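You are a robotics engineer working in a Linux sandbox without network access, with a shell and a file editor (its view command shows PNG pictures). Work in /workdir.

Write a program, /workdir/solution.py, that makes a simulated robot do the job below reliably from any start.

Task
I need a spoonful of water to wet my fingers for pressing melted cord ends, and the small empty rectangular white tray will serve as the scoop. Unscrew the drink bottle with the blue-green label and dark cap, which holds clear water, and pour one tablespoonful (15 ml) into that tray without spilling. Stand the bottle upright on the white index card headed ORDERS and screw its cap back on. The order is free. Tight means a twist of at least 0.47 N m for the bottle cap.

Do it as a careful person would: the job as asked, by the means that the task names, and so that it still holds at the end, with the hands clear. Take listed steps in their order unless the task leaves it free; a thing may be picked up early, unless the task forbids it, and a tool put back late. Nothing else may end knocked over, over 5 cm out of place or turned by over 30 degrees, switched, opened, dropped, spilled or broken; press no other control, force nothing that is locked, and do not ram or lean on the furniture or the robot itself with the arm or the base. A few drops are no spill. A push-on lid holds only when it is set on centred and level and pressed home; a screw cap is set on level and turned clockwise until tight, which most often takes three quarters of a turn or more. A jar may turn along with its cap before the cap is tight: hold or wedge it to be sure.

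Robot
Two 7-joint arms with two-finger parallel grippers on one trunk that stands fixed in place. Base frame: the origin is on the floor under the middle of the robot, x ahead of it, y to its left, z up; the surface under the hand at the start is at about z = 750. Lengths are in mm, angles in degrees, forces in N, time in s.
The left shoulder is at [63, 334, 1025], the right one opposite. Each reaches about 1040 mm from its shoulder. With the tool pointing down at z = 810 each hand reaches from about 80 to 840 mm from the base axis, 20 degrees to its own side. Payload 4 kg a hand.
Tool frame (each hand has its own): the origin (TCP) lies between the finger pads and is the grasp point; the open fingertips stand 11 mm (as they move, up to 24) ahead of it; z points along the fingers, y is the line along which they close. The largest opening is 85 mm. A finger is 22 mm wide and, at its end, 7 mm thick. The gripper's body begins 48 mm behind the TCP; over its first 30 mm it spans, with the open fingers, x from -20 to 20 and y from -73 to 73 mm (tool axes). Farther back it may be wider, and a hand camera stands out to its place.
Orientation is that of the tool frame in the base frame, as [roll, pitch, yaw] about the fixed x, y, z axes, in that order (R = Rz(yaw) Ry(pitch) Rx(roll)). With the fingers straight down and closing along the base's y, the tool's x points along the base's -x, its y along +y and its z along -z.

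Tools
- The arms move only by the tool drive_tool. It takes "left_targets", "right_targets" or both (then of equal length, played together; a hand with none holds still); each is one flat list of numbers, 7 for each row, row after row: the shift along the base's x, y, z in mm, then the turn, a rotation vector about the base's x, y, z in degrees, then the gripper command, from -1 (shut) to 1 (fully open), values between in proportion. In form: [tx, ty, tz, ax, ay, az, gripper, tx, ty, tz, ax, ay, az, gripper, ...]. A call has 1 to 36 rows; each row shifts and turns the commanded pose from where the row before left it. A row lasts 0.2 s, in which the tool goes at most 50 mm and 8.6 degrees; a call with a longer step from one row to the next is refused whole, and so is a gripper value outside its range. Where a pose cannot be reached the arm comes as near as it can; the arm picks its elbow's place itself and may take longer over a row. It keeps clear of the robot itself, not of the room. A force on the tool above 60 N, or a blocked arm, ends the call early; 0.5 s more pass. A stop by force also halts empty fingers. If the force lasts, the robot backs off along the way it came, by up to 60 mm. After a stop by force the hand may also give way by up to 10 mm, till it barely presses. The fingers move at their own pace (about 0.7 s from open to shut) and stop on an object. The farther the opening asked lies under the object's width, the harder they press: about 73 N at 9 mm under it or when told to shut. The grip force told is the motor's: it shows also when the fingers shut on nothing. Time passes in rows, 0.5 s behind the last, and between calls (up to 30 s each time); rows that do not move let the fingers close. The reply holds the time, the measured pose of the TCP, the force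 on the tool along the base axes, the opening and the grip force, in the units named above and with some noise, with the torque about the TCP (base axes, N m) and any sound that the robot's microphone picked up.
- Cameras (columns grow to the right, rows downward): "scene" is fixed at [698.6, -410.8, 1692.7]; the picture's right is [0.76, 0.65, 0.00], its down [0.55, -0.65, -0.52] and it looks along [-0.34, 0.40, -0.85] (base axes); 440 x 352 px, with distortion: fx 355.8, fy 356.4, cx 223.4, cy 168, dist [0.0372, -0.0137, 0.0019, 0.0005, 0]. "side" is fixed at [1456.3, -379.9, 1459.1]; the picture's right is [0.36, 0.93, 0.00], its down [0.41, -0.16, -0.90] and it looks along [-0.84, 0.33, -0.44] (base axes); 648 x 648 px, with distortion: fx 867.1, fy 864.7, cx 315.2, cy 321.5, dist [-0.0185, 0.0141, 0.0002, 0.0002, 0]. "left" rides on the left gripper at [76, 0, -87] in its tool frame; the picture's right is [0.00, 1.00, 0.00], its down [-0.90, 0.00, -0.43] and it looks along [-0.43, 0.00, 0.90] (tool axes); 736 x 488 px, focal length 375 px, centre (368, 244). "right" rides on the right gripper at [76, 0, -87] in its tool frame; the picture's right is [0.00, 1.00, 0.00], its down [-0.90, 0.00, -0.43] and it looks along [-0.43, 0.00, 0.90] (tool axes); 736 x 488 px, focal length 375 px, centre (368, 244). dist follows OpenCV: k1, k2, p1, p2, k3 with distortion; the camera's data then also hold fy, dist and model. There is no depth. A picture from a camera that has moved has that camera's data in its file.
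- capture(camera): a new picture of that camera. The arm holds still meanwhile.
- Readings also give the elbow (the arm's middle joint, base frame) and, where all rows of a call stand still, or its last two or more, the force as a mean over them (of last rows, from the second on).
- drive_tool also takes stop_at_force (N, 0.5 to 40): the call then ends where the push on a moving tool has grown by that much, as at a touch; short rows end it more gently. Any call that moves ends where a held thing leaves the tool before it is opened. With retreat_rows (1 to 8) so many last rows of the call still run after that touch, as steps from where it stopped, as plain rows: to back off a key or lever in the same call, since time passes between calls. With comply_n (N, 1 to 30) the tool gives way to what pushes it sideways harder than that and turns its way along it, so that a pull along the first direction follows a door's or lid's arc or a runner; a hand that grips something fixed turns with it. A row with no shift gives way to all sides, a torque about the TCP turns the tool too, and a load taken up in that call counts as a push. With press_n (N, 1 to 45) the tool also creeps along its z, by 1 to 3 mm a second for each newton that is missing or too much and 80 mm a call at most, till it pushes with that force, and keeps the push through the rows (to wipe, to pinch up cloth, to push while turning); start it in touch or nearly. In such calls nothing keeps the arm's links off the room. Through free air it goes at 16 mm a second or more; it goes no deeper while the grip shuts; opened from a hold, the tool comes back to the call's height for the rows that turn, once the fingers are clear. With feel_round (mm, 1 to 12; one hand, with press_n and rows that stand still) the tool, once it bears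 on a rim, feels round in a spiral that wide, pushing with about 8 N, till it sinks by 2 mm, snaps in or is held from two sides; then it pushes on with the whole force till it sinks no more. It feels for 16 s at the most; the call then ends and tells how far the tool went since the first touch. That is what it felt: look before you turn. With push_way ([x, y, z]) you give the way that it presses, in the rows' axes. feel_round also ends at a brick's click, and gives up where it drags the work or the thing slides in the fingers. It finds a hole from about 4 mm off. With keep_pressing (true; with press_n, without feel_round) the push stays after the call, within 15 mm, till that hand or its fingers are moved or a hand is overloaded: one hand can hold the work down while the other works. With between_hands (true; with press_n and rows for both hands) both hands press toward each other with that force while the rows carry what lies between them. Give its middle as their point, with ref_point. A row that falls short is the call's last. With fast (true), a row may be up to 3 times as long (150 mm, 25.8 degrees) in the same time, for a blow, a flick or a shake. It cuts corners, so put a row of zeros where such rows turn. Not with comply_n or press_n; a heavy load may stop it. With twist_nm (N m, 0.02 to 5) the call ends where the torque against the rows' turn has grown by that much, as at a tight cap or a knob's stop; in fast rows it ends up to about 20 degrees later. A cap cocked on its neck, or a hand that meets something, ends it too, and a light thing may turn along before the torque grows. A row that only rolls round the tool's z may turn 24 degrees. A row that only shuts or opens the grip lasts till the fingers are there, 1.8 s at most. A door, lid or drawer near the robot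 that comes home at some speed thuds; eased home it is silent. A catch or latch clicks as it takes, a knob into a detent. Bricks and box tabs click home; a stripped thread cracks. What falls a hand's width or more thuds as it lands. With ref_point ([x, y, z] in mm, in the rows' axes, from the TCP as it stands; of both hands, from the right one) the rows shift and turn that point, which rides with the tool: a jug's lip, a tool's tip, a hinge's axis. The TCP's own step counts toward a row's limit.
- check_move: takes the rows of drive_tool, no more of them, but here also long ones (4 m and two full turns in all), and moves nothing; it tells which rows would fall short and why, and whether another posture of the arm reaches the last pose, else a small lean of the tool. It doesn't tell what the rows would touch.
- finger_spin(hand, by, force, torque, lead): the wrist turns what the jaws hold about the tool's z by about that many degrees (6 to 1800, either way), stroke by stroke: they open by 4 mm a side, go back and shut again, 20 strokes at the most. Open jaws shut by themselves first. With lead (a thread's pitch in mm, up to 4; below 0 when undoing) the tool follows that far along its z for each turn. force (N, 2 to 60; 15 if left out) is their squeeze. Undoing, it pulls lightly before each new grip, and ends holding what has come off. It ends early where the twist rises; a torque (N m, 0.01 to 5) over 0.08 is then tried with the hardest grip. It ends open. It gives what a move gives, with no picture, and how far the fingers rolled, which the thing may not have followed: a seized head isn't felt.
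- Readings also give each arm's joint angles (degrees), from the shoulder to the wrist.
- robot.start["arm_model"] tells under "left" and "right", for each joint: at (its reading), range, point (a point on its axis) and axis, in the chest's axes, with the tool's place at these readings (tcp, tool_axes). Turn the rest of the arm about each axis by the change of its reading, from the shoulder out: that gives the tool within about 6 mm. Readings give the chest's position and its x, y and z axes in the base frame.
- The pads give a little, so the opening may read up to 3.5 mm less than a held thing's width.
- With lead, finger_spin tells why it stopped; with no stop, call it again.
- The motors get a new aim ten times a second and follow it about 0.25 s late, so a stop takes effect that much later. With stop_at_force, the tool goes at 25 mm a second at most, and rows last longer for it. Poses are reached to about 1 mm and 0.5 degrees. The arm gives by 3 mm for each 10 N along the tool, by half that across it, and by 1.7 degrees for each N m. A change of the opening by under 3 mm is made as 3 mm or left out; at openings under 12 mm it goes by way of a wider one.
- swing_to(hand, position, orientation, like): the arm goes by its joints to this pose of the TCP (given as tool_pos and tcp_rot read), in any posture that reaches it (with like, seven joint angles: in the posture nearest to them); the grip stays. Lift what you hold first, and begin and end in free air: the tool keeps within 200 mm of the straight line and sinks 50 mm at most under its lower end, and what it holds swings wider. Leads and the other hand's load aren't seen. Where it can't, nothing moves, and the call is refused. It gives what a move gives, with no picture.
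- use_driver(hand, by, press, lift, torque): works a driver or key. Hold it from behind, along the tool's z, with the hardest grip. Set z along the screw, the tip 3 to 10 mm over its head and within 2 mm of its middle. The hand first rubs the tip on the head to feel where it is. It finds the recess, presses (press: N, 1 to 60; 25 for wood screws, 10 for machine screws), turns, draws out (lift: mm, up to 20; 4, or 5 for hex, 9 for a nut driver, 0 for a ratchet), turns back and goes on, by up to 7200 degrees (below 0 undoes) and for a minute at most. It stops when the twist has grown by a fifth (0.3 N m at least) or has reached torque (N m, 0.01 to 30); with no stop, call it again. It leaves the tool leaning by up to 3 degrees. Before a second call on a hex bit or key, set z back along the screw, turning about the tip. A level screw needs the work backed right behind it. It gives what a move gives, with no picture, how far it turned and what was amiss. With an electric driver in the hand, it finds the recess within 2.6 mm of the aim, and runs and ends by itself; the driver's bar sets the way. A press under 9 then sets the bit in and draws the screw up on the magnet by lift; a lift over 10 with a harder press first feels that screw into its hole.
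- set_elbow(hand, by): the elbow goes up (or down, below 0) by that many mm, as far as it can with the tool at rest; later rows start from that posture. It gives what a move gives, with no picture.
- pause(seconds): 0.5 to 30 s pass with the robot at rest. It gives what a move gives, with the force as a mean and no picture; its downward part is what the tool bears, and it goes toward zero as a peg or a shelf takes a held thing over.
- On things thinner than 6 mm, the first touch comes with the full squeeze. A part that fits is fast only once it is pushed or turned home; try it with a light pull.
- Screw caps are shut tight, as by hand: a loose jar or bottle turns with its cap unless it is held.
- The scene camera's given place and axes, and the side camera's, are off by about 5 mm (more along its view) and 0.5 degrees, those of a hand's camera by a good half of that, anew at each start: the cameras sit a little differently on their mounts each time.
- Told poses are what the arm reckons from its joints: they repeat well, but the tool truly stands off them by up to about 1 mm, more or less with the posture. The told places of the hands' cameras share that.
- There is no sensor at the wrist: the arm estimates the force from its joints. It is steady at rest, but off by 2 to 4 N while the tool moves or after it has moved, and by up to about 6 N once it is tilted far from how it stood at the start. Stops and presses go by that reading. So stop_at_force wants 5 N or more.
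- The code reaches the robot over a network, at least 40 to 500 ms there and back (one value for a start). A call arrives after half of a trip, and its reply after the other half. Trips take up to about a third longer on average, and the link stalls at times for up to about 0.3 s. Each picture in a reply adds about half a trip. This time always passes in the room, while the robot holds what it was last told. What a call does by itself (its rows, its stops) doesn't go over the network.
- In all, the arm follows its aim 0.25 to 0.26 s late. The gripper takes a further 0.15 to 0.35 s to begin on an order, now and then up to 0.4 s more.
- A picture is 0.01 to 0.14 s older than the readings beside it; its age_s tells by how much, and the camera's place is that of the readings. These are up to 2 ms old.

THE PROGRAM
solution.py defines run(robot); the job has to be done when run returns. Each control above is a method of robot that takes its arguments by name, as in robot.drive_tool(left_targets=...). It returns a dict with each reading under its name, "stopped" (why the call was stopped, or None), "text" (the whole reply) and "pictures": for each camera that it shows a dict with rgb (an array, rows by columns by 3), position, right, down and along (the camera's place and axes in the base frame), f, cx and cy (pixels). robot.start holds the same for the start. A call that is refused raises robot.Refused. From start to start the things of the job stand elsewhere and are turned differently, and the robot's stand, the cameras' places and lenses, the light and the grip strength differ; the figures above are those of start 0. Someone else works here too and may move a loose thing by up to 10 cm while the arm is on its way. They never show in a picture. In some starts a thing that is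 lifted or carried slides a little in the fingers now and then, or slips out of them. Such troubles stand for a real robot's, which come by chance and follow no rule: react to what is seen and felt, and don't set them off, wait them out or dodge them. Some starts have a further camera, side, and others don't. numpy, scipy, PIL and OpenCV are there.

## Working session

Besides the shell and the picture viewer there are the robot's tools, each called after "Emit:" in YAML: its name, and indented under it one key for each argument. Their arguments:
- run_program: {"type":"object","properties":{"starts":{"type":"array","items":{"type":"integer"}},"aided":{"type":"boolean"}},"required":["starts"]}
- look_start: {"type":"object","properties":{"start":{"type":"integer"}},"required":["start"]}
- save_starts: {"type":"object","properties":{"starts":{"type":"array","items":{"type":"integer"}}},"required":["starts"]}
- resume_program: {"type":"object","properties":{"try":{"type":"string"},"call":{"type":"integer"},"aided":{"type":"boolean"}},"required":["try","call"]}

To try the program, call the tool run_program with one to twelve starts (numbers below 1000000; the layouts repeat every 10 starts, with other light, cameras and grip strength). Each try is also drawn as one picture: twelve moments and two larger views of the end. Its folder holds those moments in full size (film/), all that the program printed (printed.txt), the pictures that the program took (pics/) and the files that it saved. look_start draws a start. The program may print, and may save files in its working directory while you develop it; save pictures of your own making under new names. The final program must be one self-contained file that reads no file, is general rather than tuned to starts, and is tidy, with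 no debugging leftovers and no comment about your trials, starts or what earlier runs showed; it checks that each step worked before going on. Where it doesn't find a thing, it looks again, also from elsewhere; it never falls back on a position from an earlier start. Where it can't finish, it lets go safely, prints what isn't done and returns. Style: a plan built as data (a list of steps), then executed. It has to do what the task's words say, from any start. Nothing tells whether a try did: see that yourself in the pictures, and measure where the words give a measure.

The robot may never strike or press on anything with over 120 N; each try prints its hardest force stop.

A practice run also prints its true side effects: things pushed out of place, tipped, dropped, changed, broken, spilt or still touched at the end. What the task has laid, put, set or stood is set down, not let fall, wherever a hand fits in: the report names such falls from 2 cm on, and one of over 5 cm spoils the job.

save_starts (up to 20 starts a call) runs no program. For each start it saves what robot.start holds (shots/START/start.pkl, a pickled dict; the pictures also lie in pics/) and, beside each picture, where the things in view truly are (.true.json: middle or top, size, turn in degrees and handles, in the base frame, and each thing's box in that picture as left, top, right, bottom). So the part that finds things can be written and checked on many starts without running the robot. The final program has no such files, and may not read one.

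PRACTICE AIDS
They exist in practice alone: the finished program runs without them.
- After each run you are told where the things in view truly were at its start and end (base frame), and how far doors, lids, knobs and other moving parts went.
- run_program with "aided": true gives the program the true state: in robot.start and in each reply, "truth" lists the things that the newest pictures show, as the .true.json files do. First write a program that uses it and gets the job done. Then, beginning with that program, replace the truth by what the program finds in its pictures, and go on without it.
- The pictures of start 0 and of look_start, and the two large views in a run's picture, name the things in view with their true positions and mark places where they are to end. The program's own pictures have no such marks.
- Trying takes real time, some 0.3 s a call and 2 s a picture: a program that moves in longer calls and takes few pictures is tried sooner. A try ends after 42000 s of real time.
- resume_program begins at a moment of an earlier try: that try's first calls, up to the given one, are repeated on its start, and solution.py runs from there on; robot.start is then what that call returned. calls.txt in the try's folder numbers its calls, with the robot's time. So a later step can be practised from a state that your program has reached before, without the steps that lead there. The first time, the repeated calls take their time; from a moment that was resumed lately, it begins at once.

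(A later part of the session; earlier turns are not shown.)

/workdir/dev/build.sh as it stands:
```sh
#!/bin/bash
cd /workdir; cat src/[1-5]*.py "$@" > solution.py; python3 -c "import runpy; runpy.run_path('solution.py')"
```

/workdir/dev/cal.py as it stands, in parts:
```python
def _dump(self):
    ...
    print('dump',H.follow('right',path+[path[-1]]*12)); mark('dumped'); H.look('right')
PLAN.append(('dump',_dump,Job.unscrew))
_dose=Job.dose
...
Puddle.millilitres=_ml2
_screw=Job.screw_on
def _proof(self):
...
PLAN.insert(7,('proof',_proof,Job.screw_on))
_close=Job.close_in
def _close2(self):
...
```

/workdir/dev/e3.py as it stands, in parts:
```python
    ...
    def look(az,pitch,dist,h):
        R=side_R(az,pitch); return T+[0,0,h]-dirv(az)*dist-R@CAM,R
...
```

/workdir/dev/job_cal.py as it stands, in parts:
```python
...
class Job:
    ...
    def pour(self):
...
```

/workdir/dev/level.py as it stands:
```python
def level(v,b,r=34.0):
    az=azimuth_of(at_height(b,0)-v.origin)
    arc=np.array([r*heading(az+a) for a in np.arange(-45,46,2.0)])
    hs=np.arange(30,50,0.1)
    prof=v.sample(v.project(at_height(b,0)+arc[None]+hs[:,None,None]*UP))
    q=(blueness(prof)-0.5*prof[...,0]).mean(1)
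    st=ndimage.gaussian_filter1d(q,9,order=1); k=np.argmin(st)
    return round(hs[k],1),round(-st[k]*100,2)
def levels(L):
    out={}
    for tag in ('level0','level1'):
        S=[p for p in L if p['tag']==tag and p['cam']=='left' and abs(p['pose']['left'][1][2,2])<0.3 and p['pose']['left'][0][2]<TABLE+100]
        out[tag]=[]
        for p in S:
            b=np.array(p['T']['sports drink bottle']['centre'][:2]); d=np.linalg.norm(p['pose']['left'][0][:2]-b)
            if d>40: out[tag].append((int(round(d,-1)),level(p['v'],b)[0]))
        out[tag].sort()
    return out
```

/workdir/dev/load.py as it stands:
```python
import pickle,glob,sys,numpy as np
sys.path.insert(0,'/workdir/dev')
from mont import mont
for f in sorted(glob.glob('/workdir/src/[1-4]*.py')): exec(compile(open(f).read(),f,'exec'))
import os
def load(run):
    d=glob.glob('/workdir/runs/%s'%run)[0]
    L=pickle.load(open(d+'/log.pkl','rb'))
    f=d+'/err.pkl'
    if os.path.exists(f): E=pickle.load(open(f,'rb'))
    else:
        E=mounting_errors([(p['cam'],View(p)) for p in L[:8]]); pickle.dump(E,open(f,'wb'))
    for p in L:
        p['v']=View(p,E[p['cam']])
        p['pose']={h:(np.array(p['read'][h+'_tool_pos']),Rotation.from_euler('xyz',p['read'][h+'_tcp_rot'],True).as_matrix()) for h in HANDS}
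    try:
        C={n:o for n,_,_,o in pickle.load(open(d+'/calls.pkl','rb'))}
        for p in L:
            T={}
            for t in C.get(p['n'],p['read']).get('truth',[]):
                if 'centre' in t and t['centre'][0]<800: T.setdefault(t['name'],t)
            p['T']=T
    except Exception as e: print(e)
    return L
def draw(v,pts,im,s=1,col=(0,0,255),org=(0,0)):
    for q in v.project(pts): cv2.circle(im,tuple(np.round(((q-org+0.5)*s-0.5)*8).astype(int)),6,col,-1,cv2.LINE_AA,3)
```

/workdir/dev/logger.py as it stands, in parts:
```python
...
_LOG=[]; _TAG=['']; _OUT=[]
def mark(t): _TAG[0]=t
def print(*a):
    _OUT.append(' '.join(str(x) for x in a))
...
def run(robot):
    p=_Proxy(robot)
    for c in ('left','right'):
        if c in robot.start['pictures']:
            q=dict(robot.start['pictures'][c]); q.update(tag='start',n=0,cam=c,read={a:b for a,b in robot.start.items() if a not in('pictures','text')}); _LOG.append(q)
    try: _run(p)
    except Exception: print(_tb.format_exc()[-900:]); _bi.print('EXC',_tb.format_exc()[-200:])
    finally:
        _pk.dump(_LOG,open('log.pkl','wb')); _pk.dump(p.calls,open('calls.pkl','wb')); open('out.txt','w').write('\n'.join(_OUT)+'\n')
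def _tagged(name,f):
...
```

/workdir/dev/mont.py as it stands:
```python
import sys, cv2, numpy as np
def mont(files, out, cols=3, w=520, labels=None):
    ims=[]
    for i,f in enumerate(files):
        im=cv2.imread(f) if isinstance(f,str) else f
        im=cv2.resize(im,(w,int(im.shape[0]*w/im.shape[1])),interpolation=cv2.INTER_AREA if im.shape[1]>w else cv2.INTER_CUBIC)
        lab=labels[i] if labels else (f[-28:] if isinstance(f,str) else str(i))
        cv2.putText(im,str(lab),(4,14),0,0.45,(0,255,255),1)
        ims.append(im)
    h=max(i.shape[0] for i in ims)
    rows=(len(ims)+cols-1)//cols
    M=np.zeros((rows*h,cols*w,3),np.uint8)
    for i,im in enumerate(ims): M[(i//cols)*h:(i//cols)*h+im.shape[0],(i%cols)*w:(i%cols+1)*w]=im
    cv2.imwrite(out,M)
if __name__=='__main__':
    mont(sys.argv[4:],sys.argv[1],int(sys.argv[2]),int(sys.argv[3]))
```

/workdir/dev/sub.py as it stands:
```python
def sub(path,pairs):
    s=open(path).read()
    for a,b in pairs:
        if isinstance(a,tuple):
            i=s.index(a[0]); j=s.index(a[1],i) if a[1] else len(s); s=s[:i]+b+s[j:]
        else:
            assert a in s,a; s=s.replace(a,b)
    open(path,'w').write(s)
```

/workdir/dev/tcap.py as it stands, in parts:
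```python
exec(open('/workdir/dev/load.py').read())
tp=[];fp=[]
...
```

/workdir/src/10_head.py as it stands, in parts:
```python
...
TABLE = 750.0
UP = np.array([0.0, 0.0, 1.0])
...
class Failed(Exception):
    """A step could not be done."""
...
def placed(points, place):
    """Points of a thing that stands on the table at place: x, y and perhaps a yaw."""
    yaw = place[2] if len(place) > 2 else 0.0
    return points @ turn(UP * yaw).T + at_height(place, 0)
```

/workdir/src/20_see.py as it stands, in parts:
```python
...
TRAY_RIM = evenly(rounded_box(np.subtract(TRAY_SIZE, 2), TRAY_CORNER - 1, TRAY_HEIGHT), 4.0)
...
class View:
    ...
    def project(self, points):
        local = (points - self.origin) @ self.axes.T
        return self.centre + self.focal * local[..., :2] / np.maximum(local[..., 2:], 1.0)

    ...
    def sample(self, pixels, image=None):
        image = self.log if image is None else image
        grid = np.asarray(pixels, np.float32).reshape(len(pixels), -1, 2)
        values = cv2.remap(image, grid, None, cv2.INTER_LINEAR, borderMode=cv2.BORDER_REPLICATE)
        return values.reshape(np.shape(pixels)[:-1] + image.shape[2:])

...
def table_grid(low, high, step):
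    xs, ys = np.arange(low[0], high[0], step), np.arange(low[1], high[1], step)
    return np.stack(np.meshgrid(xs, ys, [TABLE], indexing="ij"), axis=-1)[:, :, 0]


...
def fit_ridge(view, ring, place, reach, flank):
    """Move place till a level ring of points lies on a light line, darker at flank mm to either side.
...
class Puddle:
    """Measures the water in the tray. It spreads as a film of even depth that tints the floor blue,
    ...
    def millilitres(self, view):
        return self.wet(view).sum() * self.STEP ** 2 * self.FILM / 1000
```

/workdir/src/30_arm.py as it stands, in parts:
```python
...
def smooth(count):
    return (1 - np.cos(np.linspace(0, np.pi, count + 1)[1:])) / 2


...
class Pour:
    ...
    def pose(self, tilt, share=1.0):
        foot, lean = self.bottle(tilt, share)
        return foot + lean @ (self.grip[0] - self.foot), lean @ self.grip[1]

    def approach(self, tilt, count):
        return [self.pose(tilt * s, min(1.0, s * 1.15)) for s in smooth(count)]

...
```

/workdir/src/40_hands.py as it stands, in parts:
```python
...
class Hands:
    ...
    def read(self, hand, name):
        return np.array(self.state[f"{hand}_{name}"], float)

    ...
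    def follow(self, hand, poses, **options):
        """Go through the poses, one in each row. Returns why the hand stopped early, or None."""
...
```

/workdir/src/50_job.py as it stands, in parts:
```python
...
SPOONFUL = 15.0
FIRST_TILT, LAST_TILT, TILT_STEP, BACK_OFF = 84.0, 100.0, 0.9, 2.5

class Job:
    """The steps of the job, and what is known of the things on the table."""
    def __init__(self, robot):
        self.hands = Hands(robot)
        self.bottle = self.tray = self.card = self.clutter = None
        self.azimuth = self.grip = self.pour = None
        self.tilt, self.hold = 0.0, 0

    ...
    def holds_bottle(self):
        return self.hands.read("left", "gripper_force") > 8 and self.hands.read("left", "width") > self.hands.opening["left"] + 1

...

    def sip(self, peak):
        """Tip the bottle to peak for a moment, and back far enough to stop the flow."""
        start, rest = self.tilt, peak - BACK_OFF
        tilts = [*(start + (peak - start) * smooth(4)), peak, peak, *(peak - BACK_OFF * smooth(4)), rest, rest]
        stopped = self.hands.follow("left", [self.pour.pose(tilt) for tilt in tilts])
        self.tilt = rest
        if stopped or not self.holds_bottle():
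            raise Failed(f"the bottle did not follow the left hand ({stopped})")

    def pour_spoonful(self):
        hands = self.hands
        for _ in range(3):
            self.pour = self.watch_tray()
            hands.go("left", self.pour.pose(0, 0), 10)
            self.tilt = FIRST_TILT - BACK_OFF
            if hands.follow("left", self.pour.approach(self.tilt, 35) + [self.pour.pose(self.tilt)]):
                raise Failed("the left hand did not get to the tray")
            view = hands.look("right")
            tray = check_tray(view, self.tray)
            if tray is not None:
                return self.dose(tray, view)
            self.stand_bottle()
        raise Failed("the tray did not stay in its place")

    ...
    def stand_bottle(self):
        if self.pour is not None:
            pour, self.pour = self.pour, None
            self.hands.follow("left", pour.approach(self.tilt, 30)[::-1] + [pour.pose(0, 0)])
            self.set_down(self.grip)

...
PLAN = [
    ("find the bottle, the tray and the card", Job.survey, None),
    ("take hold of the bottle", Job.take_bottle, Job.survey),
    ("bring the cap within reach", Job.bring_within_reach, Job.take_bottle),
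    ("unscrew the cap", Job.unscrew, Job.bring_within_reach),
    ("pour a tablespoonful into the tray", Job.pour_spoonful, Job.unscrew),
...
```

```bash
cd /workdir && df -h . | tail -1 && python3 - <<'E'
exec(open('dev/sub.py').read())
sub('dev/logger.py',[
("_pk.dump(_LOG,open('log.pkl','wb')); ","""for q in _LOG: q['rgb']=cv2.imencode('.png',np.ascontiguousarray(q['rgb']))[1]
        for k in range(0,len(_LOG),30): _pk.dump(_LOG[k:k+30],open('log%03d.pkl'%k,'wb'))
        """)])
sub('dev/load.py',[
("    L=pickle.load(open(d+'/log.pkl','rb'))\n","""    L=[p for f in sorted(glob.glob(d+'/log*.pkl')) for p in pickle.load(open(f,'rb'))]
    for p in L:
        if np.ndim(p['rgb'])<3: p['rgb']=cv2.imdecode(p['rgb'],1)
"""),
("def load(run):","def load(run,keep=None):"),
("    for p in L:\n        p['v']","    if keep: L=[p for p in L if keep(p)]\n    for p in L:\n        p['v']")])
sub('src/50_job.py',[
('FIRST_TILT, LAST_TILT, TILT_STEP, BACK_OFF = 84.0, 100.0, 0.9, 2.5','REST_TILT, FIRST_TILT, LAST_TILT, TILT_STEP = 84.5, 87.6, 97.0, 0.8'),
(('    def sip(self','    def pour_spoonful'),'''    def sip(self, peak):
        """Tip the bottle to peak for a moment, and back to where nothing flows."""
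        shares = np.concatenate([smooth(7), [1, 1], 1 - smooth(6), [0, 0]])
        stopped = self.hands.follow("left", [self.pour.pose(REST_TILT + (peak - REST_TILT) * s) for s in shares])
        if stopped or not self.holds_bottle():
            raise Failed(f"the bottle did not follow the left hand ({stopped})")

'''),
('            self.tilt = FIRST_TILT - BACK_OFF\n',''),
('self.pour.approach(self.tilt, 35) + [self.pour.pose(self.tilt)]','self.pour.approach(REST_TILT, 35) + [self.pour.pose(REST_TILT)]'),
('pour.approach(self.tilt, 30)','pour.approach(REST_TILT, 30)'),
('self.tilt, self.hold = 0.0, 0','self.hold = 0')])
s=open('dev/cal.py').read()
i=s.index("PLAN.append(('dump'"); j=s.index("_screw=Job.screw_on"); k=s.index("_close=Job.close_in")
s=s[:i]+'''def _rng(self): return np.random.default_rng(int(abs(self.hands.robot.start['left_tool_pos'][0])*10))
def _maybe_dump(self):
    if self._dump: _dump(self)
PLAN.append(('dump',_maybe_dump,Job.unscrew))
Job._dump=False
_check=check_tray
def check_tray(view,guess):
    place,support=fit_ridge(view,TRAY_RIM,guess,6,2.0); print('check_tray %.2f'%support,np.round(place-guess,1))
    return place if support>0.3 else None
def _dose2(self,tray,view):
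    rng=_rng(self); more=int(rng.choice([1,2,3,3,4,5])); self._dump=rng.random()<0.55
    print('MORE',more,'dump',self._dump,'toward',self.pour.toward,'spin %.0f'%self.pour.spin,'h %.0f'%self.pour.height); print('sips')
    mark('dry'); view=self.hands.look('right'); self.hands.look('left')
    puddle,peak,poured=Puddle(tray,view),FIRST_TILT,0.0
    while peak<LAST_TILT and more>0:
        self.sip(peak); mark('sip %.2f'%peak)
        before,poured=poured,puddle.millilitres(self.hands.look('right')); _OUT[-1]+=' %.2f:%.1f'%(peak,poured)
        if max(before,poured)>6.5 or self._late: self._late=True; more-=1; peak+=0.12
        elif poured<0.25: peak+=TILT_STEP
        else: peak+=0.05*(poured-before)+np.clip(0.25*(2.2-(poured-before)),-0.4,0.5)
    mark('wet'); self.hands.look('left')
Job._late=False
Job.dose=_dose2
_stand=Job.stand_bottle
def _stand2(self):
    _stand(self); mark('after'); self.hands.look('right')
PLAN[:]=[(n,_stand2 if s is _stand else s,_stand2 if d is _stand else d) for n,s,d in PLAN]
'''+s[k:]
open('dev/cal.py','w').write(s)
E
dev/build.sh dev/cal.py dev/logger.py && echo ok
```

```text
/dev/vda        252G  1.8G   80G   3% /
ok
```

Emit:
run_program:
  starts: [60,61,62,63,64,65,66,67,68,69]
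  aided: true

```text
start 60: the program ran to its end; ended at 364 s after 137 calls; force stops 0; side effects: none; picture: runs/010_start60/film.png
truly, at the start (base frame, mm): sports drink bottle middle [522.0, -91.0, 852.0], turned 133.0 degrees; bead tray middle [499.0, -247.0, 759.0], turned -153.0 degrees; index card middle [421.0, 361.0, 751.0], turned -162.0 degrees; bottle cap middle [522.0, -91.0, 950.0], turned 133.0 degrees; shaker lid middle [677.0, 185.0, 831.0], turned -52.0 degrees; pepper dial middle [676.0, 186.0, 830.0], turned to 90.0 degrees (shut 0.0, open 90.0); shaker lid middle [706.0, 148.0, 831.0], turned -70.0 degrees; salt dial middle [707.0, 148.0, 830.0], turned to 0.0 degrees (shut 0.0, open 90.0); pepper shaker middle [677.0, 185.0, 791.0], turned -52.0 degrees; paracord middle [630.0, 103.0, 753.0]; salt shaker middle [706.0, 148.0, 791.0], turned -70.0 degrees
truly, at the end (base frame, mm): sports drink bottle middle [421.0, 361.0, 854.0], turned -180.0 degrees; bead tray middle [499.0, -247.0, 759.0], turned -153.0 degrees; index card middle [421.0, 361.0, 751.0], turned -162.0 degrees; bottle cap middle [421.0, 361.0, 952.0], turned 85.0 degrees; paracord offcut middle [566.0, 476.0, 752.0]; paracord offcut middle [571.0, -506.0, 752.0]; paracord middle [653.0, -365.0, 753.0]
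truly, parts that move: pepper dial turns from 0 (shut) to 90 (open) degrees: 90 at the start, 90 to 90 on the way, 90 at the end; salt dial turns from 0 (shut) to 90 (open) degrees: 0 at the start, 0 to 0 on the way, 0 at the end; right sunglasses arm turns from 0 (shut) to 90 (open) degrees: 0 at the start, 0 to 0 on the way, 0 at the end; left sunglasses arm turns from 0 (shut) to 82 (open) degrees: -0 at the start, -0 to -0 on the way, -0 at the end; gas lever slides from 0 (shut) to 3 (open) mm: -0 at the start, -0 to -0 on the way, -0 at the end; spark wheel turns from 0 (shut) to 360 (open) degrees: 0 at the start, 0 to 0 on the way, 0 at the end

start 61: the program ran to its end; ended at 394 s after 147 calls; force stops 0; side effects: none; picture: runs/010_start61/film.png
truly, at the start (base frame, mm): sports drink bottle middle [520.0, 50.0, 852.0], turned -57.0 degrees; bead tray middle [332.0, -115.0, 759.0], turned 159.0 degrees; index card middle [452.0, 343.0, 751.0], turned -115.0 degrees; bottle cap middle [520.0, 50.0, 950.0], turned -57.0 degrees
truly, at the end (base frame, mm): sports drink bottle middle [452.0, 344.0, 854.0], turned -32.0 degrees; bead tray middle [332.0, -115.0, 759.0], turned 159.0 degrees; index card middle [452.0, 343.0, 751.0], turned -115.0 degrees; bottle cap middle [452.0, 344.0, 952.0], turned -121.0 degrees; paracord offcut middle [566.0, 426.0, 752.0]; paracord offcut middle [571.0, -556.0, 752.0]; paracord middle [653.0, -415.0, 753.0]
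truly, parts that move: pepper dial turns from 0 (shut) to 90 (open) degrees: 90 at the start, 90 to 90 on the way, 90 at the end; salt dial turns from 0 (shut) to 90 (open) degrees: 0 at the start, 0 to 0 on the way, 0 at the end; left sunglasses arm turns from 0 (shut) to 82 (open) degrees: -0 at the start, -0 to -0 on the way, -0 at the end; right sunglasses arm turns from 0 (shut) to 90 (open) degrees: 0 at the start, 0 to 0 on the way, 0 at the end; spark wheel turns from 0 (shut) to 360 (open) degrees: 0 at the start, 0 to 0 on the way, 0 at the end

start 62: the program ran to its end; ended at 330 s after 136 calls; force stops 0; side effects: none; picture: runs/010_start62/film.png
truly, at the start (base frame, mm): sports drink bottle middle [501.0, 56.0, 852.0], turned 73.0 degrees; bead tray middle [423.0, -96.0, 759.0], turned 31.0 degrees; index card middle [416.0, 293.0, 751.0], turned -145.0 degrees; bottle cap middle [501.0, 56.0, 950.0], turned 73.0 degrees; shaker lid middle [627.0, 185.0, 831.0], turned -52.0 degrees; pepper dial middle [626.0, 186.0, 830.0], turned to 90.0 degrees (shut 0.0, open 90.0); shaker lid middle [656.0, 148.0, 831.0], turned -70.0 degrees; salt dial middle [657.0, 148.0, 830.0], turned to 0.0 degrees (shut 0.0, open 90.0); pepper shaker middle [627.0, 185.0, 791.0], turned -52.0 degrees
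truly, at the end (base frame, mm): sports drink bottle middle [417.0, 293.0, 854.0], turned 111.0 degrees; bead tray middle [423.0, -96.0, 759.0], turned 31.0 degrees; index card middle [416.0, 293.0, 751.0], turned -145.0 degrees; bottle cap middle [417.0, 293.0, 952.0], turned 7.0 degrees; paracord offcut middle [516.0, 476.0, 752.0]; paracord offcut middle [521.0, -506.0, 752.0]; paracord middle [603.0, -365.0, 753.0]; shaker lid middle [627.0, 185.0, 831.0], turned -52.0 degrees; pepper dial middle [626.0, 186.0, 830.0], turned to 90.0 degrees (shut 0.0, open 90.0)
truly, parts that move: pepper dial turns from 0 (shut) to 90 (open) degrees: 90 at the start, 90 to 90 on the way, 90 at the end; salt dial turns from 0 (shut) to 90 (open) degrees: 0 at the start, 0 to 0 on the way, 0 at the end; right sunglasses arm turns from 0 (shut) to 90 (open) degrees: 0 at the start, 0 to 0 on the way, 0 at the end; left sunglasses arm turns from 0 (shut) to 82 (open) degrees: -0 at the start, -0 to -0 on the way, -0 at the end; gas lever slides from 0 (shut) to 3 (open) mm: -0 at the start, -0 to -0 on the way, -0 at the end; spark wheel turns from 0 (shut) to 360 (open) degrees: 0 at the start, 0 to 0 on the way, 0 at the end

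start 63: the program ran to its end; ended at 391 s after 154 calls; force stops 0; side effects: none; picture: runs/010_start63/film.png
truly, at the start (base frame, mm): sports drink bottle middle [490.0, -19.0, 852.0], turned 40.0 degrees; bead tray middle [295.0, -270.0, 759.0], turned 64.0 degrees; index card middle [370.0, 280.0, 751.0], turned -89.0 degrees; bottle cap middle [490.0, -19.0, 950.0], turned 40.0 degrees; shaker lid middle [627.0, 185.0, 831.0], turned -52.0 degrees; pepper dial middle [626.0, 186.0, 830.0], turned to 90.0 degrees (shut 0.0, open 90.0)
truly, at the end (base frame, mm): sports drink bottle middle [373.0, 278.0, 854.0], turned 75.0 degrees; bead tray middle [295.0, -270.0, 759.0], turned 64.0 degrees; index card middle [370.0, 280.0, 751.0], turned -89.0 degrees; bottle cap middle [373.0, 278.0, 952.0], turned -20.0 degrees; paracord offcut middle [516.0, 476.0, 752.0]; paracord offcut middle [521.0, -506.0, 752.0]; paracord middle [603.0, -365.0, 753.0]; shaker lid middle [627.0, 185.0, 831.0], turned -52.0 degrees; pepper dial middle [626.0, 186.0, 830.0], turned to 90.0 degrees (shut 0.0, open 90.0)
truly, parts that move: pepper dial turns from 0 (shut) to 90 (open) degrees: 90 at the start, 90 to 90 on the way, 90 at the end; salt dial turns from 0 (shut) to 90 (open) degrees: 0 at the start, 0 to 0 on the way, 0 at the end; right sunglasses arm turns from 0 (shut) to 90 (open) degrees: 0 at the start, 0 to 0 on the way, 0 at the end; left sunglasses arm turns from 0 (shut) to 82 (open) degrees: -0 at the start, -0 to -0 on the way, -0 at the end; gas lever slides from 0 (shut) to 3 (open) mm: -0 at the start, -0 to -0 on the way, -0 at the end; spark wheel turns from 0 (shut) to 360 (open) degrees: 0 at the start, 0 to 0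 on the way, 0 at the end

start 64: the program ran to its end; ended at 382 s after 142 calls; force stops 0; side effects: none; picture: runs/010_start64/film.png
truly, at the start (base frame, mm): sports drink bottle middle [532.0, -56.0, 852.0], turned -63.0 degrees; bead tray middle [515.0, -226.0, 759.0], turned -42.0 degrees; index card middle [367.0, 30.0, 751.0], turned -113.0 degrees; bottle cap middle [532.0, -56.0, 950.0], turned -63.0 degrees
truly, at the end (base frame, mm): sports drink bottle middle [365.0, 33.0, 854.0], turned -70.0 degrees; bead tray middle [515.0, -226.0, 759.0], turned -42.0 degrees; index card middle [367.0, 30.0, 751.0], turned -113.0 degrees; paracord offcut middle [566.0, 426.0, 752.0]; paracord offcut middle [571.0, -556.0, 752.0]; bottle cap middle [365.0, 33.0, 952.0], turned -159.0 degrees; paracord middle [653.0, -415.0, 753.0]
truly, parts that move: pepper dial turns from 0 (shut) to 90 (open) degrees: 90 at the start, 90 to 90 on the way, 90 at the end; salt dial turns from 0 (shut) to 90 (open) degrees: 0 at the start, 0 to 0 on the way, 0 at the end; left sunglasses arm turns from 0 (shut) to 82 (open) degrees: -0 at the start, -0 to -0 on the way, -0 at the end; right sunglasses arm turns from 0 (shut) to 90 (open) degrees: 0 at the start, 0 to 0 on the way, 0 at the end; gas lever slides from 0 (shut) to 3 (open) mm: -0 at the start, -0 to -0 on the way, -0 at the end; spark wheel turns from 0 (shut) to 360 (open) degrees: 0 at the start, 0 to 0 on the way, 0 at the end

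start 65: the program ran to its end; ended at 369 s after 142 calls; force stops 0; side effects: none; picture: runs/010_start65/film.png
truly, at the start (base frame, mm): sports drink bottle middle [511.0, -101.0, 852.0], turned -177.0 degrees; bead tray middle [468.0, -304.0, 759.0], turned -167.0 degrees; index card middle [420.0, 321.0, 751.0], turned 84.0 degrees; bottle cap middle [511.0, -101.0, 950.0], turned -177.0 degrees; shaker lid middle [627.0, 135.0, 831.0], turned -52.0 degrees; pepper dial middle [626.0, 136.0, 830.0], turned to 90.0 degrees (shut 0.0, open 90.0); shaker lid middle [656.0, 98.0, 831.0], turned -70.0 degrees; salt dial middle [657.0, 98.0, 830.0], turned to 0.0 degrees (shut 0.0, open 90.0); pepper shaker middle [627.0, 135.0, 791.0], turned -52.0 degrees; salt shaker middle [656.0, 98.0, 791.0], turned -70.0 degrees; paracord middle [580.0, 53.0, 753.0]
truly, at the end (base frame, mm): sports drink bottle middle [419.0, 326.0, 854.0], turned -124.0 degrees; bead tray middle [468.0, -304.0, 759.0], turned -167.0 degrees; index card middle [420.0, 321.0, 751.0], turned 85.0 degrees; bottle cap middle [419.0, 326.0, 952.0], turned 131.0 degrees; paracord offcut middle [516.0, 426.0, 752.0]; paracord middle [603.0, -415.0, 753.0]; paracord offcut middle [521.0, -556.0, 752.0]
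truly, parts that move: pepper dial turns from 0 (shut) to 90 (open) degrees: 90 at the start, 90 to 90 on the way, 90 at the end; salt dial turns from 0 (shut) to 90 (open) degrees: 0 at the start, 0 to 0 on the way, 0 at the end; left sunglasses arm turns from 0 (shut) to 82 (open) degrees: -0 at the start, -0 to -0 on the way, -0 at the end; right sunglasses arm turns from 0 (shut) to 90 (open) degrees: 0 at the start, 0 to 0 on the way, 0 at the end; gas lever slides from 0 (shut) to 3 (open) mm: -0 at the start, -0 to -0 on the way, -0 at the end; spark wheel turns from 0 (shut) to 360 (open) degrees: 0 at the start, 0 to 0 on the way, 0 at the end

start 66: the program ran to its end; ended at 417 s after 149 calls; force stops 0; side effects: none; picture: runs/010_start66/film.png
truly, at the start (base frame, mm): sports drink bottle middle [496.0, 129.0, 852.0], turned 72.0 degrees; bead tray middle [282.0, -16.0, 759.0], turned 3.0 degrees; index card middle [310.0, 253.0, 751.0], turned -27.0 degrees; bottle cap middle [496.0, 129.0, 950.0], turned 72.0 degrees; shaker lid middle [627.0, 185.0, 831.0], turned -52.0 degrees; pepper dial middle [626.0, 186.0, 830.0], turned to 90.0 degrees (shut 0.0, open 90.0); paracord middle [580.0, 103.0, 753.0]; shaker lid middle [656.0, 148.0, 831.0], turned -70.0 degrees; salt dial middle [657.0, 148.0, 830.0], turned to 0.0 degrees (shut 0.0, open 90.0); paracord offcut middle [516.0, 476.0, 752.0]; pepper shaker middle [627.0, 185.0, 791.0], turned -52.0 degrees; salt shaker middle [656.0, 148.0, 791.0], turned -70.0 degrees
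truly, at the end (base frame, mm): sports drink bottle middle [310.0, 254.0, 854.0], turned 80.0 degrees; bead tray middle [282.0, -16.0, 759.0], turned 3.0 degrees; index card middle [310.0, 253.0, 751.0], turned -27.0 degrees; bottle cap middle [310.0, 254.0, 952.0], turned -11.0 degrees; paracord offcut middle [516.0, 476.0, 752.0]; paracord offcut middle [521.0, -506.0, 752.0]; paracord middle [603.0, -365.0, 753.0]; shaker lid middle [627.0, 185.0, 831.0], turned -52.0 degrees; pepper dial middle [626.0, 186.0, 830.0], turned to 90.0 degrees (shut 0.0, open 90.0)
truly, parts that move: pepper dial turns from 0 (shut) to 90 (open) degrees: 90 at the start, 90 to 90 on the way, 90 at the end; salt dial turns from 0 (shut) to 90 (open) degrees: 0 at the start, 0 to 0 on the way, 0 at the end; right sunglasses arm turns from 0 (shut) to 90 (open) degrees: 0 at the start, 0 to 0 on the way, 0 at the end; left sunglasses arm turns from 0 (shut) to 82 (open) degrees: -0 at the start, -0 to -0 on the way, -0 at the end; spark wheel turns from 0 (shut) to 360 (open) degrees: 0 at the start, 0 to 0 on the way, 0 at the end

start 67: the program ran to its end; ended at 342 s after 148 calls; force stops 0; side effects: bead tray tipped; spilled 20 ml or g; bead tray was pushed out of place; blue drink is still touched; bead tray is still touched; something was spilt; picture: runs/010_start67/film.png
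truly, at the start (base frame, mm): sports drink bottle middle [540.0, 141.0, 852.0], turned 52.0 degrees; bead tray middle [378.0, 26.0, 759.0], turned 139.0 degrees; index card middle [415.0, 443.0, 751.0], turned -133.0 degrees; bottle cap middle [540.0, 141.0, 950.0], turned 52.0 degrees; shaker lid middle [677.0, 235.0, 831.0], turned -52.0 degrees; pepper dial middle [676.0, 236.0, 830.0], turned to 90.0 degrees (shut 0.0, open 90.0); shaker lid middle [706.0, 198.0, 831.0], turned -70.0 degrees; salt dial middle [707.0, 198.0, 830.0], turned to 0.0 degrees (shut 0.0, open 90.0); pepper shaker middle [677.0, 235.0, 791.0], turned -52.0 degrees; paracord offcut middle [566.0, 526.0, 752.0]
truly, at the end (base frame, mm): sports drink bottle middle [505.0, 92.0, 852.0], turned 54.0 degrees; bead tray middle [449.0, -37.0, 865.0], turned -42.0 degrees; index card middle [415.0, 443.0, 751.0], turned -133.0 degrees; bottle cap middle [505.0, 92.0, 953.0], turned -126.0 degrees; paracord middle [630.0, 153.0, 753.0]; pepper dial middle [676.0, 236.0, 830.0], turned to 90.0 degrees (shut 0.0, open 90.0); shaker lid middle [677.0, 235.0, 831.0], turned -52.0 degrees; pepper shaker middle [677.0, 235.0, 791.0], turned -52.0 degrees; shaker lid middle [706.0, 198.0, 831.0], turned -70.0 degrees; salt dial middle [707.0, 198.0, 830.0], turned to 0.0 degrees (shut 0.0, open 90.0); salt shaker middle [706.0, 198.0, 791.0], turned -70.0 degrees; left sunglasses arm middle [746.0, 26.0, 773.0], turned to -0.0 degrees (shut 0.0, open 82.0); right sunglasses arm middle [761.0, -94.0, 773.0], turned to 0.0 degrees (shut 0.0, open 90.0); sunglasses middle [820.0, -24.0, 771.0], turned -82.0 degrees; paracord middle [653.0, -315.0, 753.0]; gas lever middle [748.0, -221.0, 758.0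], slid to -0.0 (shut 0.0, open 3.0)
truly, parts that move: pepper dial turns from 0 (shut) to 90 (open) degrees: 90 at the start, 90 to 90 on the way, 90 at the end; salt dial turns from 0 (shut) to 90 (open) degrees: 0 at the start, 0 to 0 on the way, 0 at the end; left sunglasses arm turns from 0 (shut) to 82 (open) degrees: -0 at the start, -0 to -0 on the way, -0 at the end; right sunglasses arm turns from 0 (shut) to 90 (open) degrees: 0 at the start, 0 to 0 on the way, 0 at the end; gas lever slides from 0 (shut) to 3 (open) mm: -0 at the start, -0 to -0 on the way, -0 at the end

start 68: the program ran to its end; ended at 356 s after 132 calls; force stops 0; side effects: none; picture: runs/010_start68/film.png
truly, at the start (base frame, mm): sports drink bottle middle [542.0, -49.0, 852.0], turned 158.0 degrees; bead tray middle [333.0, -198.0, 759.0], turned -173.0 degrees; index card middle [459.0, 321.0, 751.0], turned -60.0 degrees; bottle cap middle [542.0, -49.0, 950.0], turned 158.0 degrees
truly, at the end (base frame, mm): sports drink bottle middle [458.0, 318.0, 854.0], turned -178.0 degrees; bead tray middle [333.0, -198.0, 759.0], turned -173.0 degrees; index card middle [459.0, 321.0, 751.0], turned -60.0 degrees; bottle cap middle [458.0, 318.0, 952.0], turned 98.0 degrees; paracord offcut middle [566.0, 426.0, 752.0]; paracord offcut middle [571.0, -556.0, 752.0]; paracord middle [653.0, -415.0, 753.0]
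truly, parts that move: pepper dial turns from 0 (shut) to 90 (open) degrees: 90 at the start, 90 to 90 on the way, 90 at the end; salt dial turns from 0 (shut) to 90 (open) degrees: 0 at the start, 0 to 0 on the way, 0 at the end; left sunglasses arm turns from 0 (shut) to 82 (open) degrees: -0 at the start, -0 to -0 on the way, -0 at the end; right sunglasses arm turns from 0 (shut) to 90 (open) degrees: 0 at the start, 0 to 0 on the way, 0 at the end; gas lever slides from 0 (shut) to 3 (open) mm: -0 at the start, -0 to -0 on the way, -0 at the end; spark wheel turns from 0 (shut) to 360 (open) degrees: 0 at the start, 0 to 0 on the way, 0 at the end

start 69: the program ran to its end; ended at 383 s after 144 calls; force stops 0; side effects: bead tray tipped; spilled 25 ml or g; bead tray was pushed out of place; bead tray is still touched; something was spilt; picture: runs/010_start69/film.png
truly, at the start (base frame, mm): sports drink bottle middle [494.0, 22.0, 852.0], turned 161.0 degrees; bead tray middle [474.0, -124.0, 759.0], turned 72.0 degrees; index card middle [286.0, 25.0, 751.0], turned 105.0 degrees; bottle cap middle [494.0, 22.0, 950.0], turned 161.0 degrees; shaker lid middle [626.0, 186.0, 831.0], turned -52.0 degrees; pepper dial middle [626.0, 186.0, 830.0], turned to 90.0 degrees (shut 0.0, open 90.0); shaker lid middle [656.0, 148.0, 831.0], turned -70.0 degrees; salt dial middle [657.0, 148.0, 830.0], turned to 0.0 degrees (shut 0.0, open 90.0); pepper shaker middle [626.0, 186.0, 791.0], turned -52.0 degrees; paracord middle [580.0, 103.0, 753.0]; salt shaker middle [656.0, 148.0, 791.0], turned -70.0 degrees
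truly, at the end (base frame, mm): sports drink bottle middle [287.0, 28.0, 854.0], turned 143.0 degrees; bead tray middle [543.0, -147.0, 882.0], turned 72.0 degrees; index card middle [286.0, 25.0, 751.0], turned 105.0 degrees; right sunglasses arm middle [711.0, -144.0, 773.0], turned to 0.0 degrees (shut 0.0, open 90.0); left sunglasses arm middle [696.0, -23.0, 773.0], turned to -0.0 degrees (shut 0.0, open 82.0); beaded sleeve middle [675.0, -301.0, 758.0], turned 130.0 degrees; bottle cap middle [287.0, 28.0, 952.0], turned 53.0 degrees; paracord middle [603.0, -365.0, 753.0]; paracord middle [580.0, 103.0, 753.0]; sunglasses middle [770.0, -74.0, 771.0], turned -82.0 degrees; shaker lid middle [656.0, 148.0, 831.0], turned -70.0 degrees; salt dial middle [657.0, 148.0, 830.0], turned to 0.0 degrees (shut 0.0, open 90.0); bottle cap middle [852.0, -139.0, 950.0], turned -80.0 degrees; salt shaker middle [656.0, 148.0, 791.0], turned -70.0 degrees; sports drink bottle middle [852.0, -139.0, 852.0], turned -80.0 degrees; shaker lid middle [626.0, 186.0, 831.0], turned -52.0 degrees
truly, parts that move: pepper dial turns from 0 (shut) to 90 (open) degrees: 90 at the start, 90 to 90 on the way, 90 at the end; salt dial turns from 0 (shut) to 90 (open) degrees: 0 at the start, 0 to 0 on the way, 0 at the end; right sunglasses arm turns from 0 (shut) to 90 (open) degrees: 0 at the start, 0 to 0 on the way, 0 at the end; left sunglasses arm turns from 0 (shut) to 82 (open) degrees: -0 at the start, -0 to -0 on the way, -0 at the end; gas lever slides from 0 (shut) to 3 (open) mm: -0 at the start, -0 to -0 on the way, -0 at the end; spark wheel turns from 0 (shut) to 360 (open) degrees: 0 at the start, 0 to 0 on the way, 0 at the end
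```

```bash
cd /workdir; for s in 60 61 62 63 64 65 66 67 68 69; do echo == $s; grep -E 'check_tray|MORE|sips|Not done|Trace|Error' runs/010_start$s/out.txt | cut -c1-330; done; ls runs/010_start60
```

```text
== 60
check_tray 0.85 [ 1.1 -0.1 -0.1]
check_tray 0.85 [ 1.4 -0.3 -0.4]
MORE 3 dump False toward -135 spin 23 h 37
sips 87.60:0.0 88.40:0.0 89.20:0.0 90.00:0.5 90.44:2.7 90.55:3.8 90.89:5.3 91.15:7.1 91.27:8.4 91.39:8.7
== 61
check_tray 0.93 [0.2 0.  0.1]
check_tray 0.97 [ 0.1 -0.2 -0.2]
MORE 5 dump False toward -195 spin -37 h 38
sips 87.60:0.0 88.40:0.0 89.20:0.0 90.00:0.0 90.80:0.4 91.27:1.5 91.60:3.8 91.68:4.9 92.02:9.3 92.14:13.0 92.26:16.7 92.38:16.7 92.50:16.0
== 62
check_tray 1.00 [0.8 0.7 0.1]
check_tray 0.95 [ 0.6  0.5 -0.2]
MORE 2 dump False toward -165 spin -7 h 38
sips 87.60:0.0 88.40:0.0 89.20:0.0 90.00:0.0 90.80:0.1 91.60:4.1 91.40:4.8 91.81:7.9 91.93:8.7
== 63
check_tray 1.00 [ 0.9 -1.7 -0.2]
check_tray 1.00 [ 0.7 -2.1 -0.2]
MORE 5 dump False toward -180 spin -12 h 38
sips 87.60:0.0 88.40:0.0 89.20:2.1 89.34:6.6 89.46:8.1 89.58:11.0 89.70:11.7 89.82:14.2
== 64
check_tray 0.65 [-0.7  0.2 -0.3]
check_tray 0.55 [-1.  -0.3 -0.6]
MORE 3 dump False toward -150 spin 8 h 39
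sips 87.60:0.0 88.40:0.0 89.20:0.0 90.00:0.0 90.80:0.0 91.60:2.3 91.68:4.1 91.88:5.2 92.21:7.9 92.33:10.8 92.45:11.7
== 65
check_tray 0.49 [ 2.3 -1.8  0. ]
check_tray 0.48 [ 2.2 -1.9  0.1]
MORE 3 dump False toward -15 spin -3 h 35
sips 87.60:0.0 88.40:0.0 89.20:0.0 90.00:0.0 90.80:0.3 91.29:2.5 91.39:2.8 91.89:1.6 92.33:7.3 92.45:2.2 92.57:16.8
== 66
check_tray 0.82 [-0.4  0.3 -0.2]
check_tray 0.76 [-0.8  0.1 -0.5]
MORE 5 dump False toward -195 spin -37 h 38
sips 87.60:0.0 88.40:0.0 89.20:2.2 89.30:4.8 89.33:5.8 89.68:7.7 89.80:9.7 89.92:11.8 90.04:16.3 90.16:15.2
== 67
check_tray 1.00 [0.5 0.3 0.3]
check_tray 1.00 [0.4 0.2 0.3]
MORE 4 dump True toward -180 spin -32 h 37
sips 87.60:0.0 88.40:0.0 89.20:0.0 90.00:0.0 90.80:1.2 91.10:1.8 91.55:4.2 91.61:5.3 91.94:6.6 92.06:11.0 92.18:14.9 92.30:12.9
Not done: screw the cap on tight: the cap did not get tight
Not done: stand the bottle on the card: an earlier step failed
Not done: clear the hands: an earlier step failed
== 68
check_tray 1.00 [-0.6 -1.   0. ]
check_tray 1.00 [-0.9 -1.2 -0. ]
MORE 2 dump False toward -180 spin -22 h 37
sips 87.60:0.0 88.40:0.0 89.20:1.9 89.37:3.7 89.56:5.4 89.78:5.6 90.29:11.0 90.41:14.7
== 69
check_tray 1.00 [0.4 0.  0.3]
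check_tray 1.00 [0.4 0.1 0.1]
MORE 3 dump True toward -15 spin -13 h 38
sips 87.60:0.0 88.40:0.0 89.20:0.0 90.00:0.0 90.80:0.0 91.60:0.9 91.96:1.6 92.37:1.2 92.85:2.0 93.22:11.8 93.34:16.8 93.46:16.8
calls.pkl
calls.txt
film
film.png
log000.pkl
log030.pkl
out.txt
pics
printed.txt
solution.py
```

```bash
cd /workdir && cat > dev/pud.py <<'E'
exec(open('/workdir/dev/load.py').read())
def series(run):
    L=load(run,lambda p:p['cam']=='right' and (p['tag'].startswith(('sip','dry','after','watch'))))
    k=[i for i,p in enumerate(L) if p['tag']=='dry'][0]
    clean=L[k-2]; S=[p for p in L[k:] if p['tag']!='after']; after=[p for p in L if p['tag']=='after'][0]
    t=S[0]['T']['bead tray']; t=fit_ridge(S[0]['v'],TRAY_RIM,np.array([*t['centre'][:2],t['yaw']],float),6,2.0)[0]
    return clean,S,after,t
def flat(v,t,z=2.5,step=0.5,img=None):
    g=table_grid((-70,-52),(70,52),step)-UP*(TABLE-z)
    return v.sample(v.project(placed(g,t)),v.rgb if img is None else img)
E
cat > tmp/a.py <<'E'
exec(open('/workdir/dev/pud.py').read())
rows=[]
for s in sys.argv[1:]:
    clean,S,after,t=series('010_start'+s)
    P=[S[0]]+S[-6:]+[after]
    rows.append(np.hstack([flat(p['v'],t,step=0.6) for p in P]))
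cv2.imwrite('tmp/a.png',np.clip(np.vstack(rows),0,255).astype(np.uint8)[...,::-1])
E
python3 tmp/a.py 60 61 65 67 69; cat > tmp/lv.py <<'E'
exec(open('/workdir/dev/load.py').read()); exec(open('/workdir/dev/level.py').read())
for s in sys.argv[1:]:
    L=load('010_start'+s,lambda p:p['tag'].startswith('level')); print(s,levels(L))
E
python3 tmp/lv.py 60 61 62 63 64 65 66 67 68 69 | sed 's/np.float64//g'
```

```text
60 {'level0': [(100, (46.1)), (160, (46.0))], 'level1': [(100, (41.5)), (160, (41.4))]}
61 {'level0': [(100, (42.6)), (160, (42.6))], 'level1': [(100, (36.8)), (160, (36.5))]}
62 {'level0': [(100, (39.7)), (160, (39.8))], 'level1': [(100, (37.9)), (160, (37.4))]}
63 {'level0': [(100, (48.2)), (160, (48.6))], 'level1': [(100, (44.7)), (160, (45.0))]}
64 {'level0': [(100, (39.9)), (160, (39.7))], 'level1': [(100, (36.7)), (160, (36.3))]}
65 {'level0': [(100, (40.3)), (160, (39.9))], 'level1': [(100, (36.1)), (160, (35.5))]}
66 {'level0': [(100, (48.9)), (160, (48.8))], 'level1': [(100, (45.7)), (160, (45.3))]}
67 {'level0': [(100, (42.2)), (160, (42.0))], 'level1': []}
68 {'level0': [(100, (49.0)), (160, (48.9))], 'level1': [(100, (46.2)), (160, (45.7))]}
69 {'level0': [(100, (37.7)), (160, (37.5))], 'level1': [(100, (31.3)), (160, (31.2))]}
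```

View /workdir/tmp/a.png

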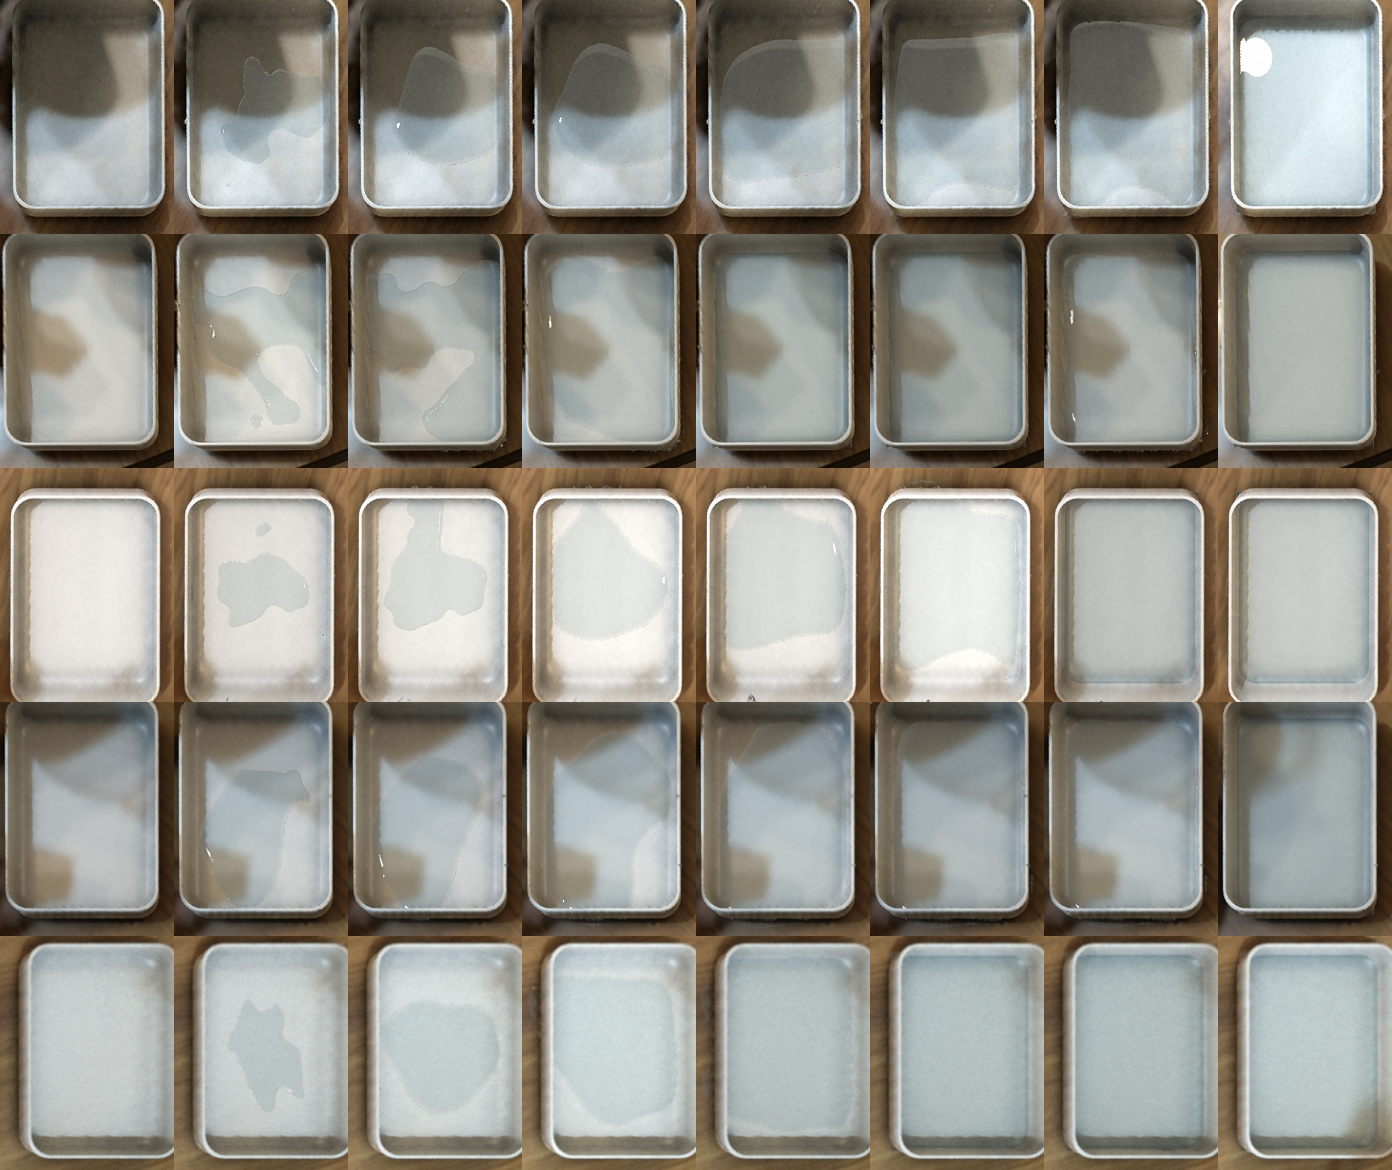

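```bash
cd /workdir
cat > tmp/a.py <<'E'
exec(open('/workdir/dev/load.py').read())
rows=[[],[]]
for s in sys.argv[1:]:
    L=load('010_start'+s,lambda p:p['tag'].startswith('level') and p['cam']=='left')
    for k,tag in enumerate(('level0','level1')):
        S=[p for p in L if p['tag']==tag and 'sports drink bottle' in p['T']]
        p=min(S,key=lambda p:abs(np.linalg.norm(p['pose']['left'][0][:2]-p['T']['sports drink bottle']['centre'][:2])-100)+abs(p['pose']['left'][0][2]-830))
        rows[k].append(cv2.resize(p['rgb'][130:400,368-90:368+90],None,fx=1.7,fy=1.7,interpolation=cv2.INTER_CUBIC))
cv2.imwrite('tmp/a.png',np.vstack([np.hstack(r) for r in rows])[...,::-1])
E
python3 tmp/a.py 60 61 65 66 69; grep -v check_tray runs/010_start67/out.txt | cut -c1-150 | tail -n 22
```

```text
take_bottle t=96 ->  | bottle [538.9 139.4] L 66.8/32 R 85.3/0
squeeze t=116 -> True | bottle [538.9 139.4] L 66.8/32 R 85.3/0
bring_within_reach t=118 ->  | bottle [501.3  97.5] L 66.8/32 R 85.3/0
reach_for_cap t=127 -> True | bottle [501.4  97.3] L 66.8/32 R 62.4/0
spin -720 it has come off its thread and is still held | -360.0 strokes: 3 z 219.5
unscrew t=156 ->  | bottle [501.4  97.3] L 66.8/32 R 40.8/58
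watch_tray t=175 ->  | bottle [501.4  97.3] L 66.8/32 R 40.8/58
MORE 4 dump True toward -180 spin -32 h 37
sips 87.60:0.0 88.40:0.0 89.20:0.0 90.00:0.0 90.80:1.2 91.10:1.8 91.55:4.2 91.61:5.3 91.94:6.6 92.06:11.0 92.18:14.9 92.30:12.9
pour_spoonful t=238 ->  | bottle [501.4  97.3] L 66.8/32 R 40.8/58
squeeze t=258 -> True | bottle [501.4  97.3] L 66.8/33 R 40.8/58
_stand2 t=258 ->  | bottle [501.4  97.3] L 66.8/33 R 40.8/58
set_cap_on t=280 -> True | bottle [499.1  96. ] L 66.8/32 R 40.8/58
reach_for_cap t=288 -> False | bottle [500.9  96.5] L 66.8/32 R 62.4/0
reach_for_cap t=294 -> False | bottle [501.   96.7] L 66.8/32 R 62.4/0
squeeze t=310 -> True | bottle [501.   96.7] L 65.5/45 R 62.4/0
reach_for_cap t=316 -> False | bottle [504.   91.8] L 65.5/44 R 62.4/0
Not done: screw the cap on tight: the cap did not get tight
Not done: stand the bottle on the card: an earlier step failed
Not done: clear the hands: an earlier step failed
dump None
_maybe_dump t=341 ->  | bottle [504.   91.8] L 65.5/45 R 2.9/54
```

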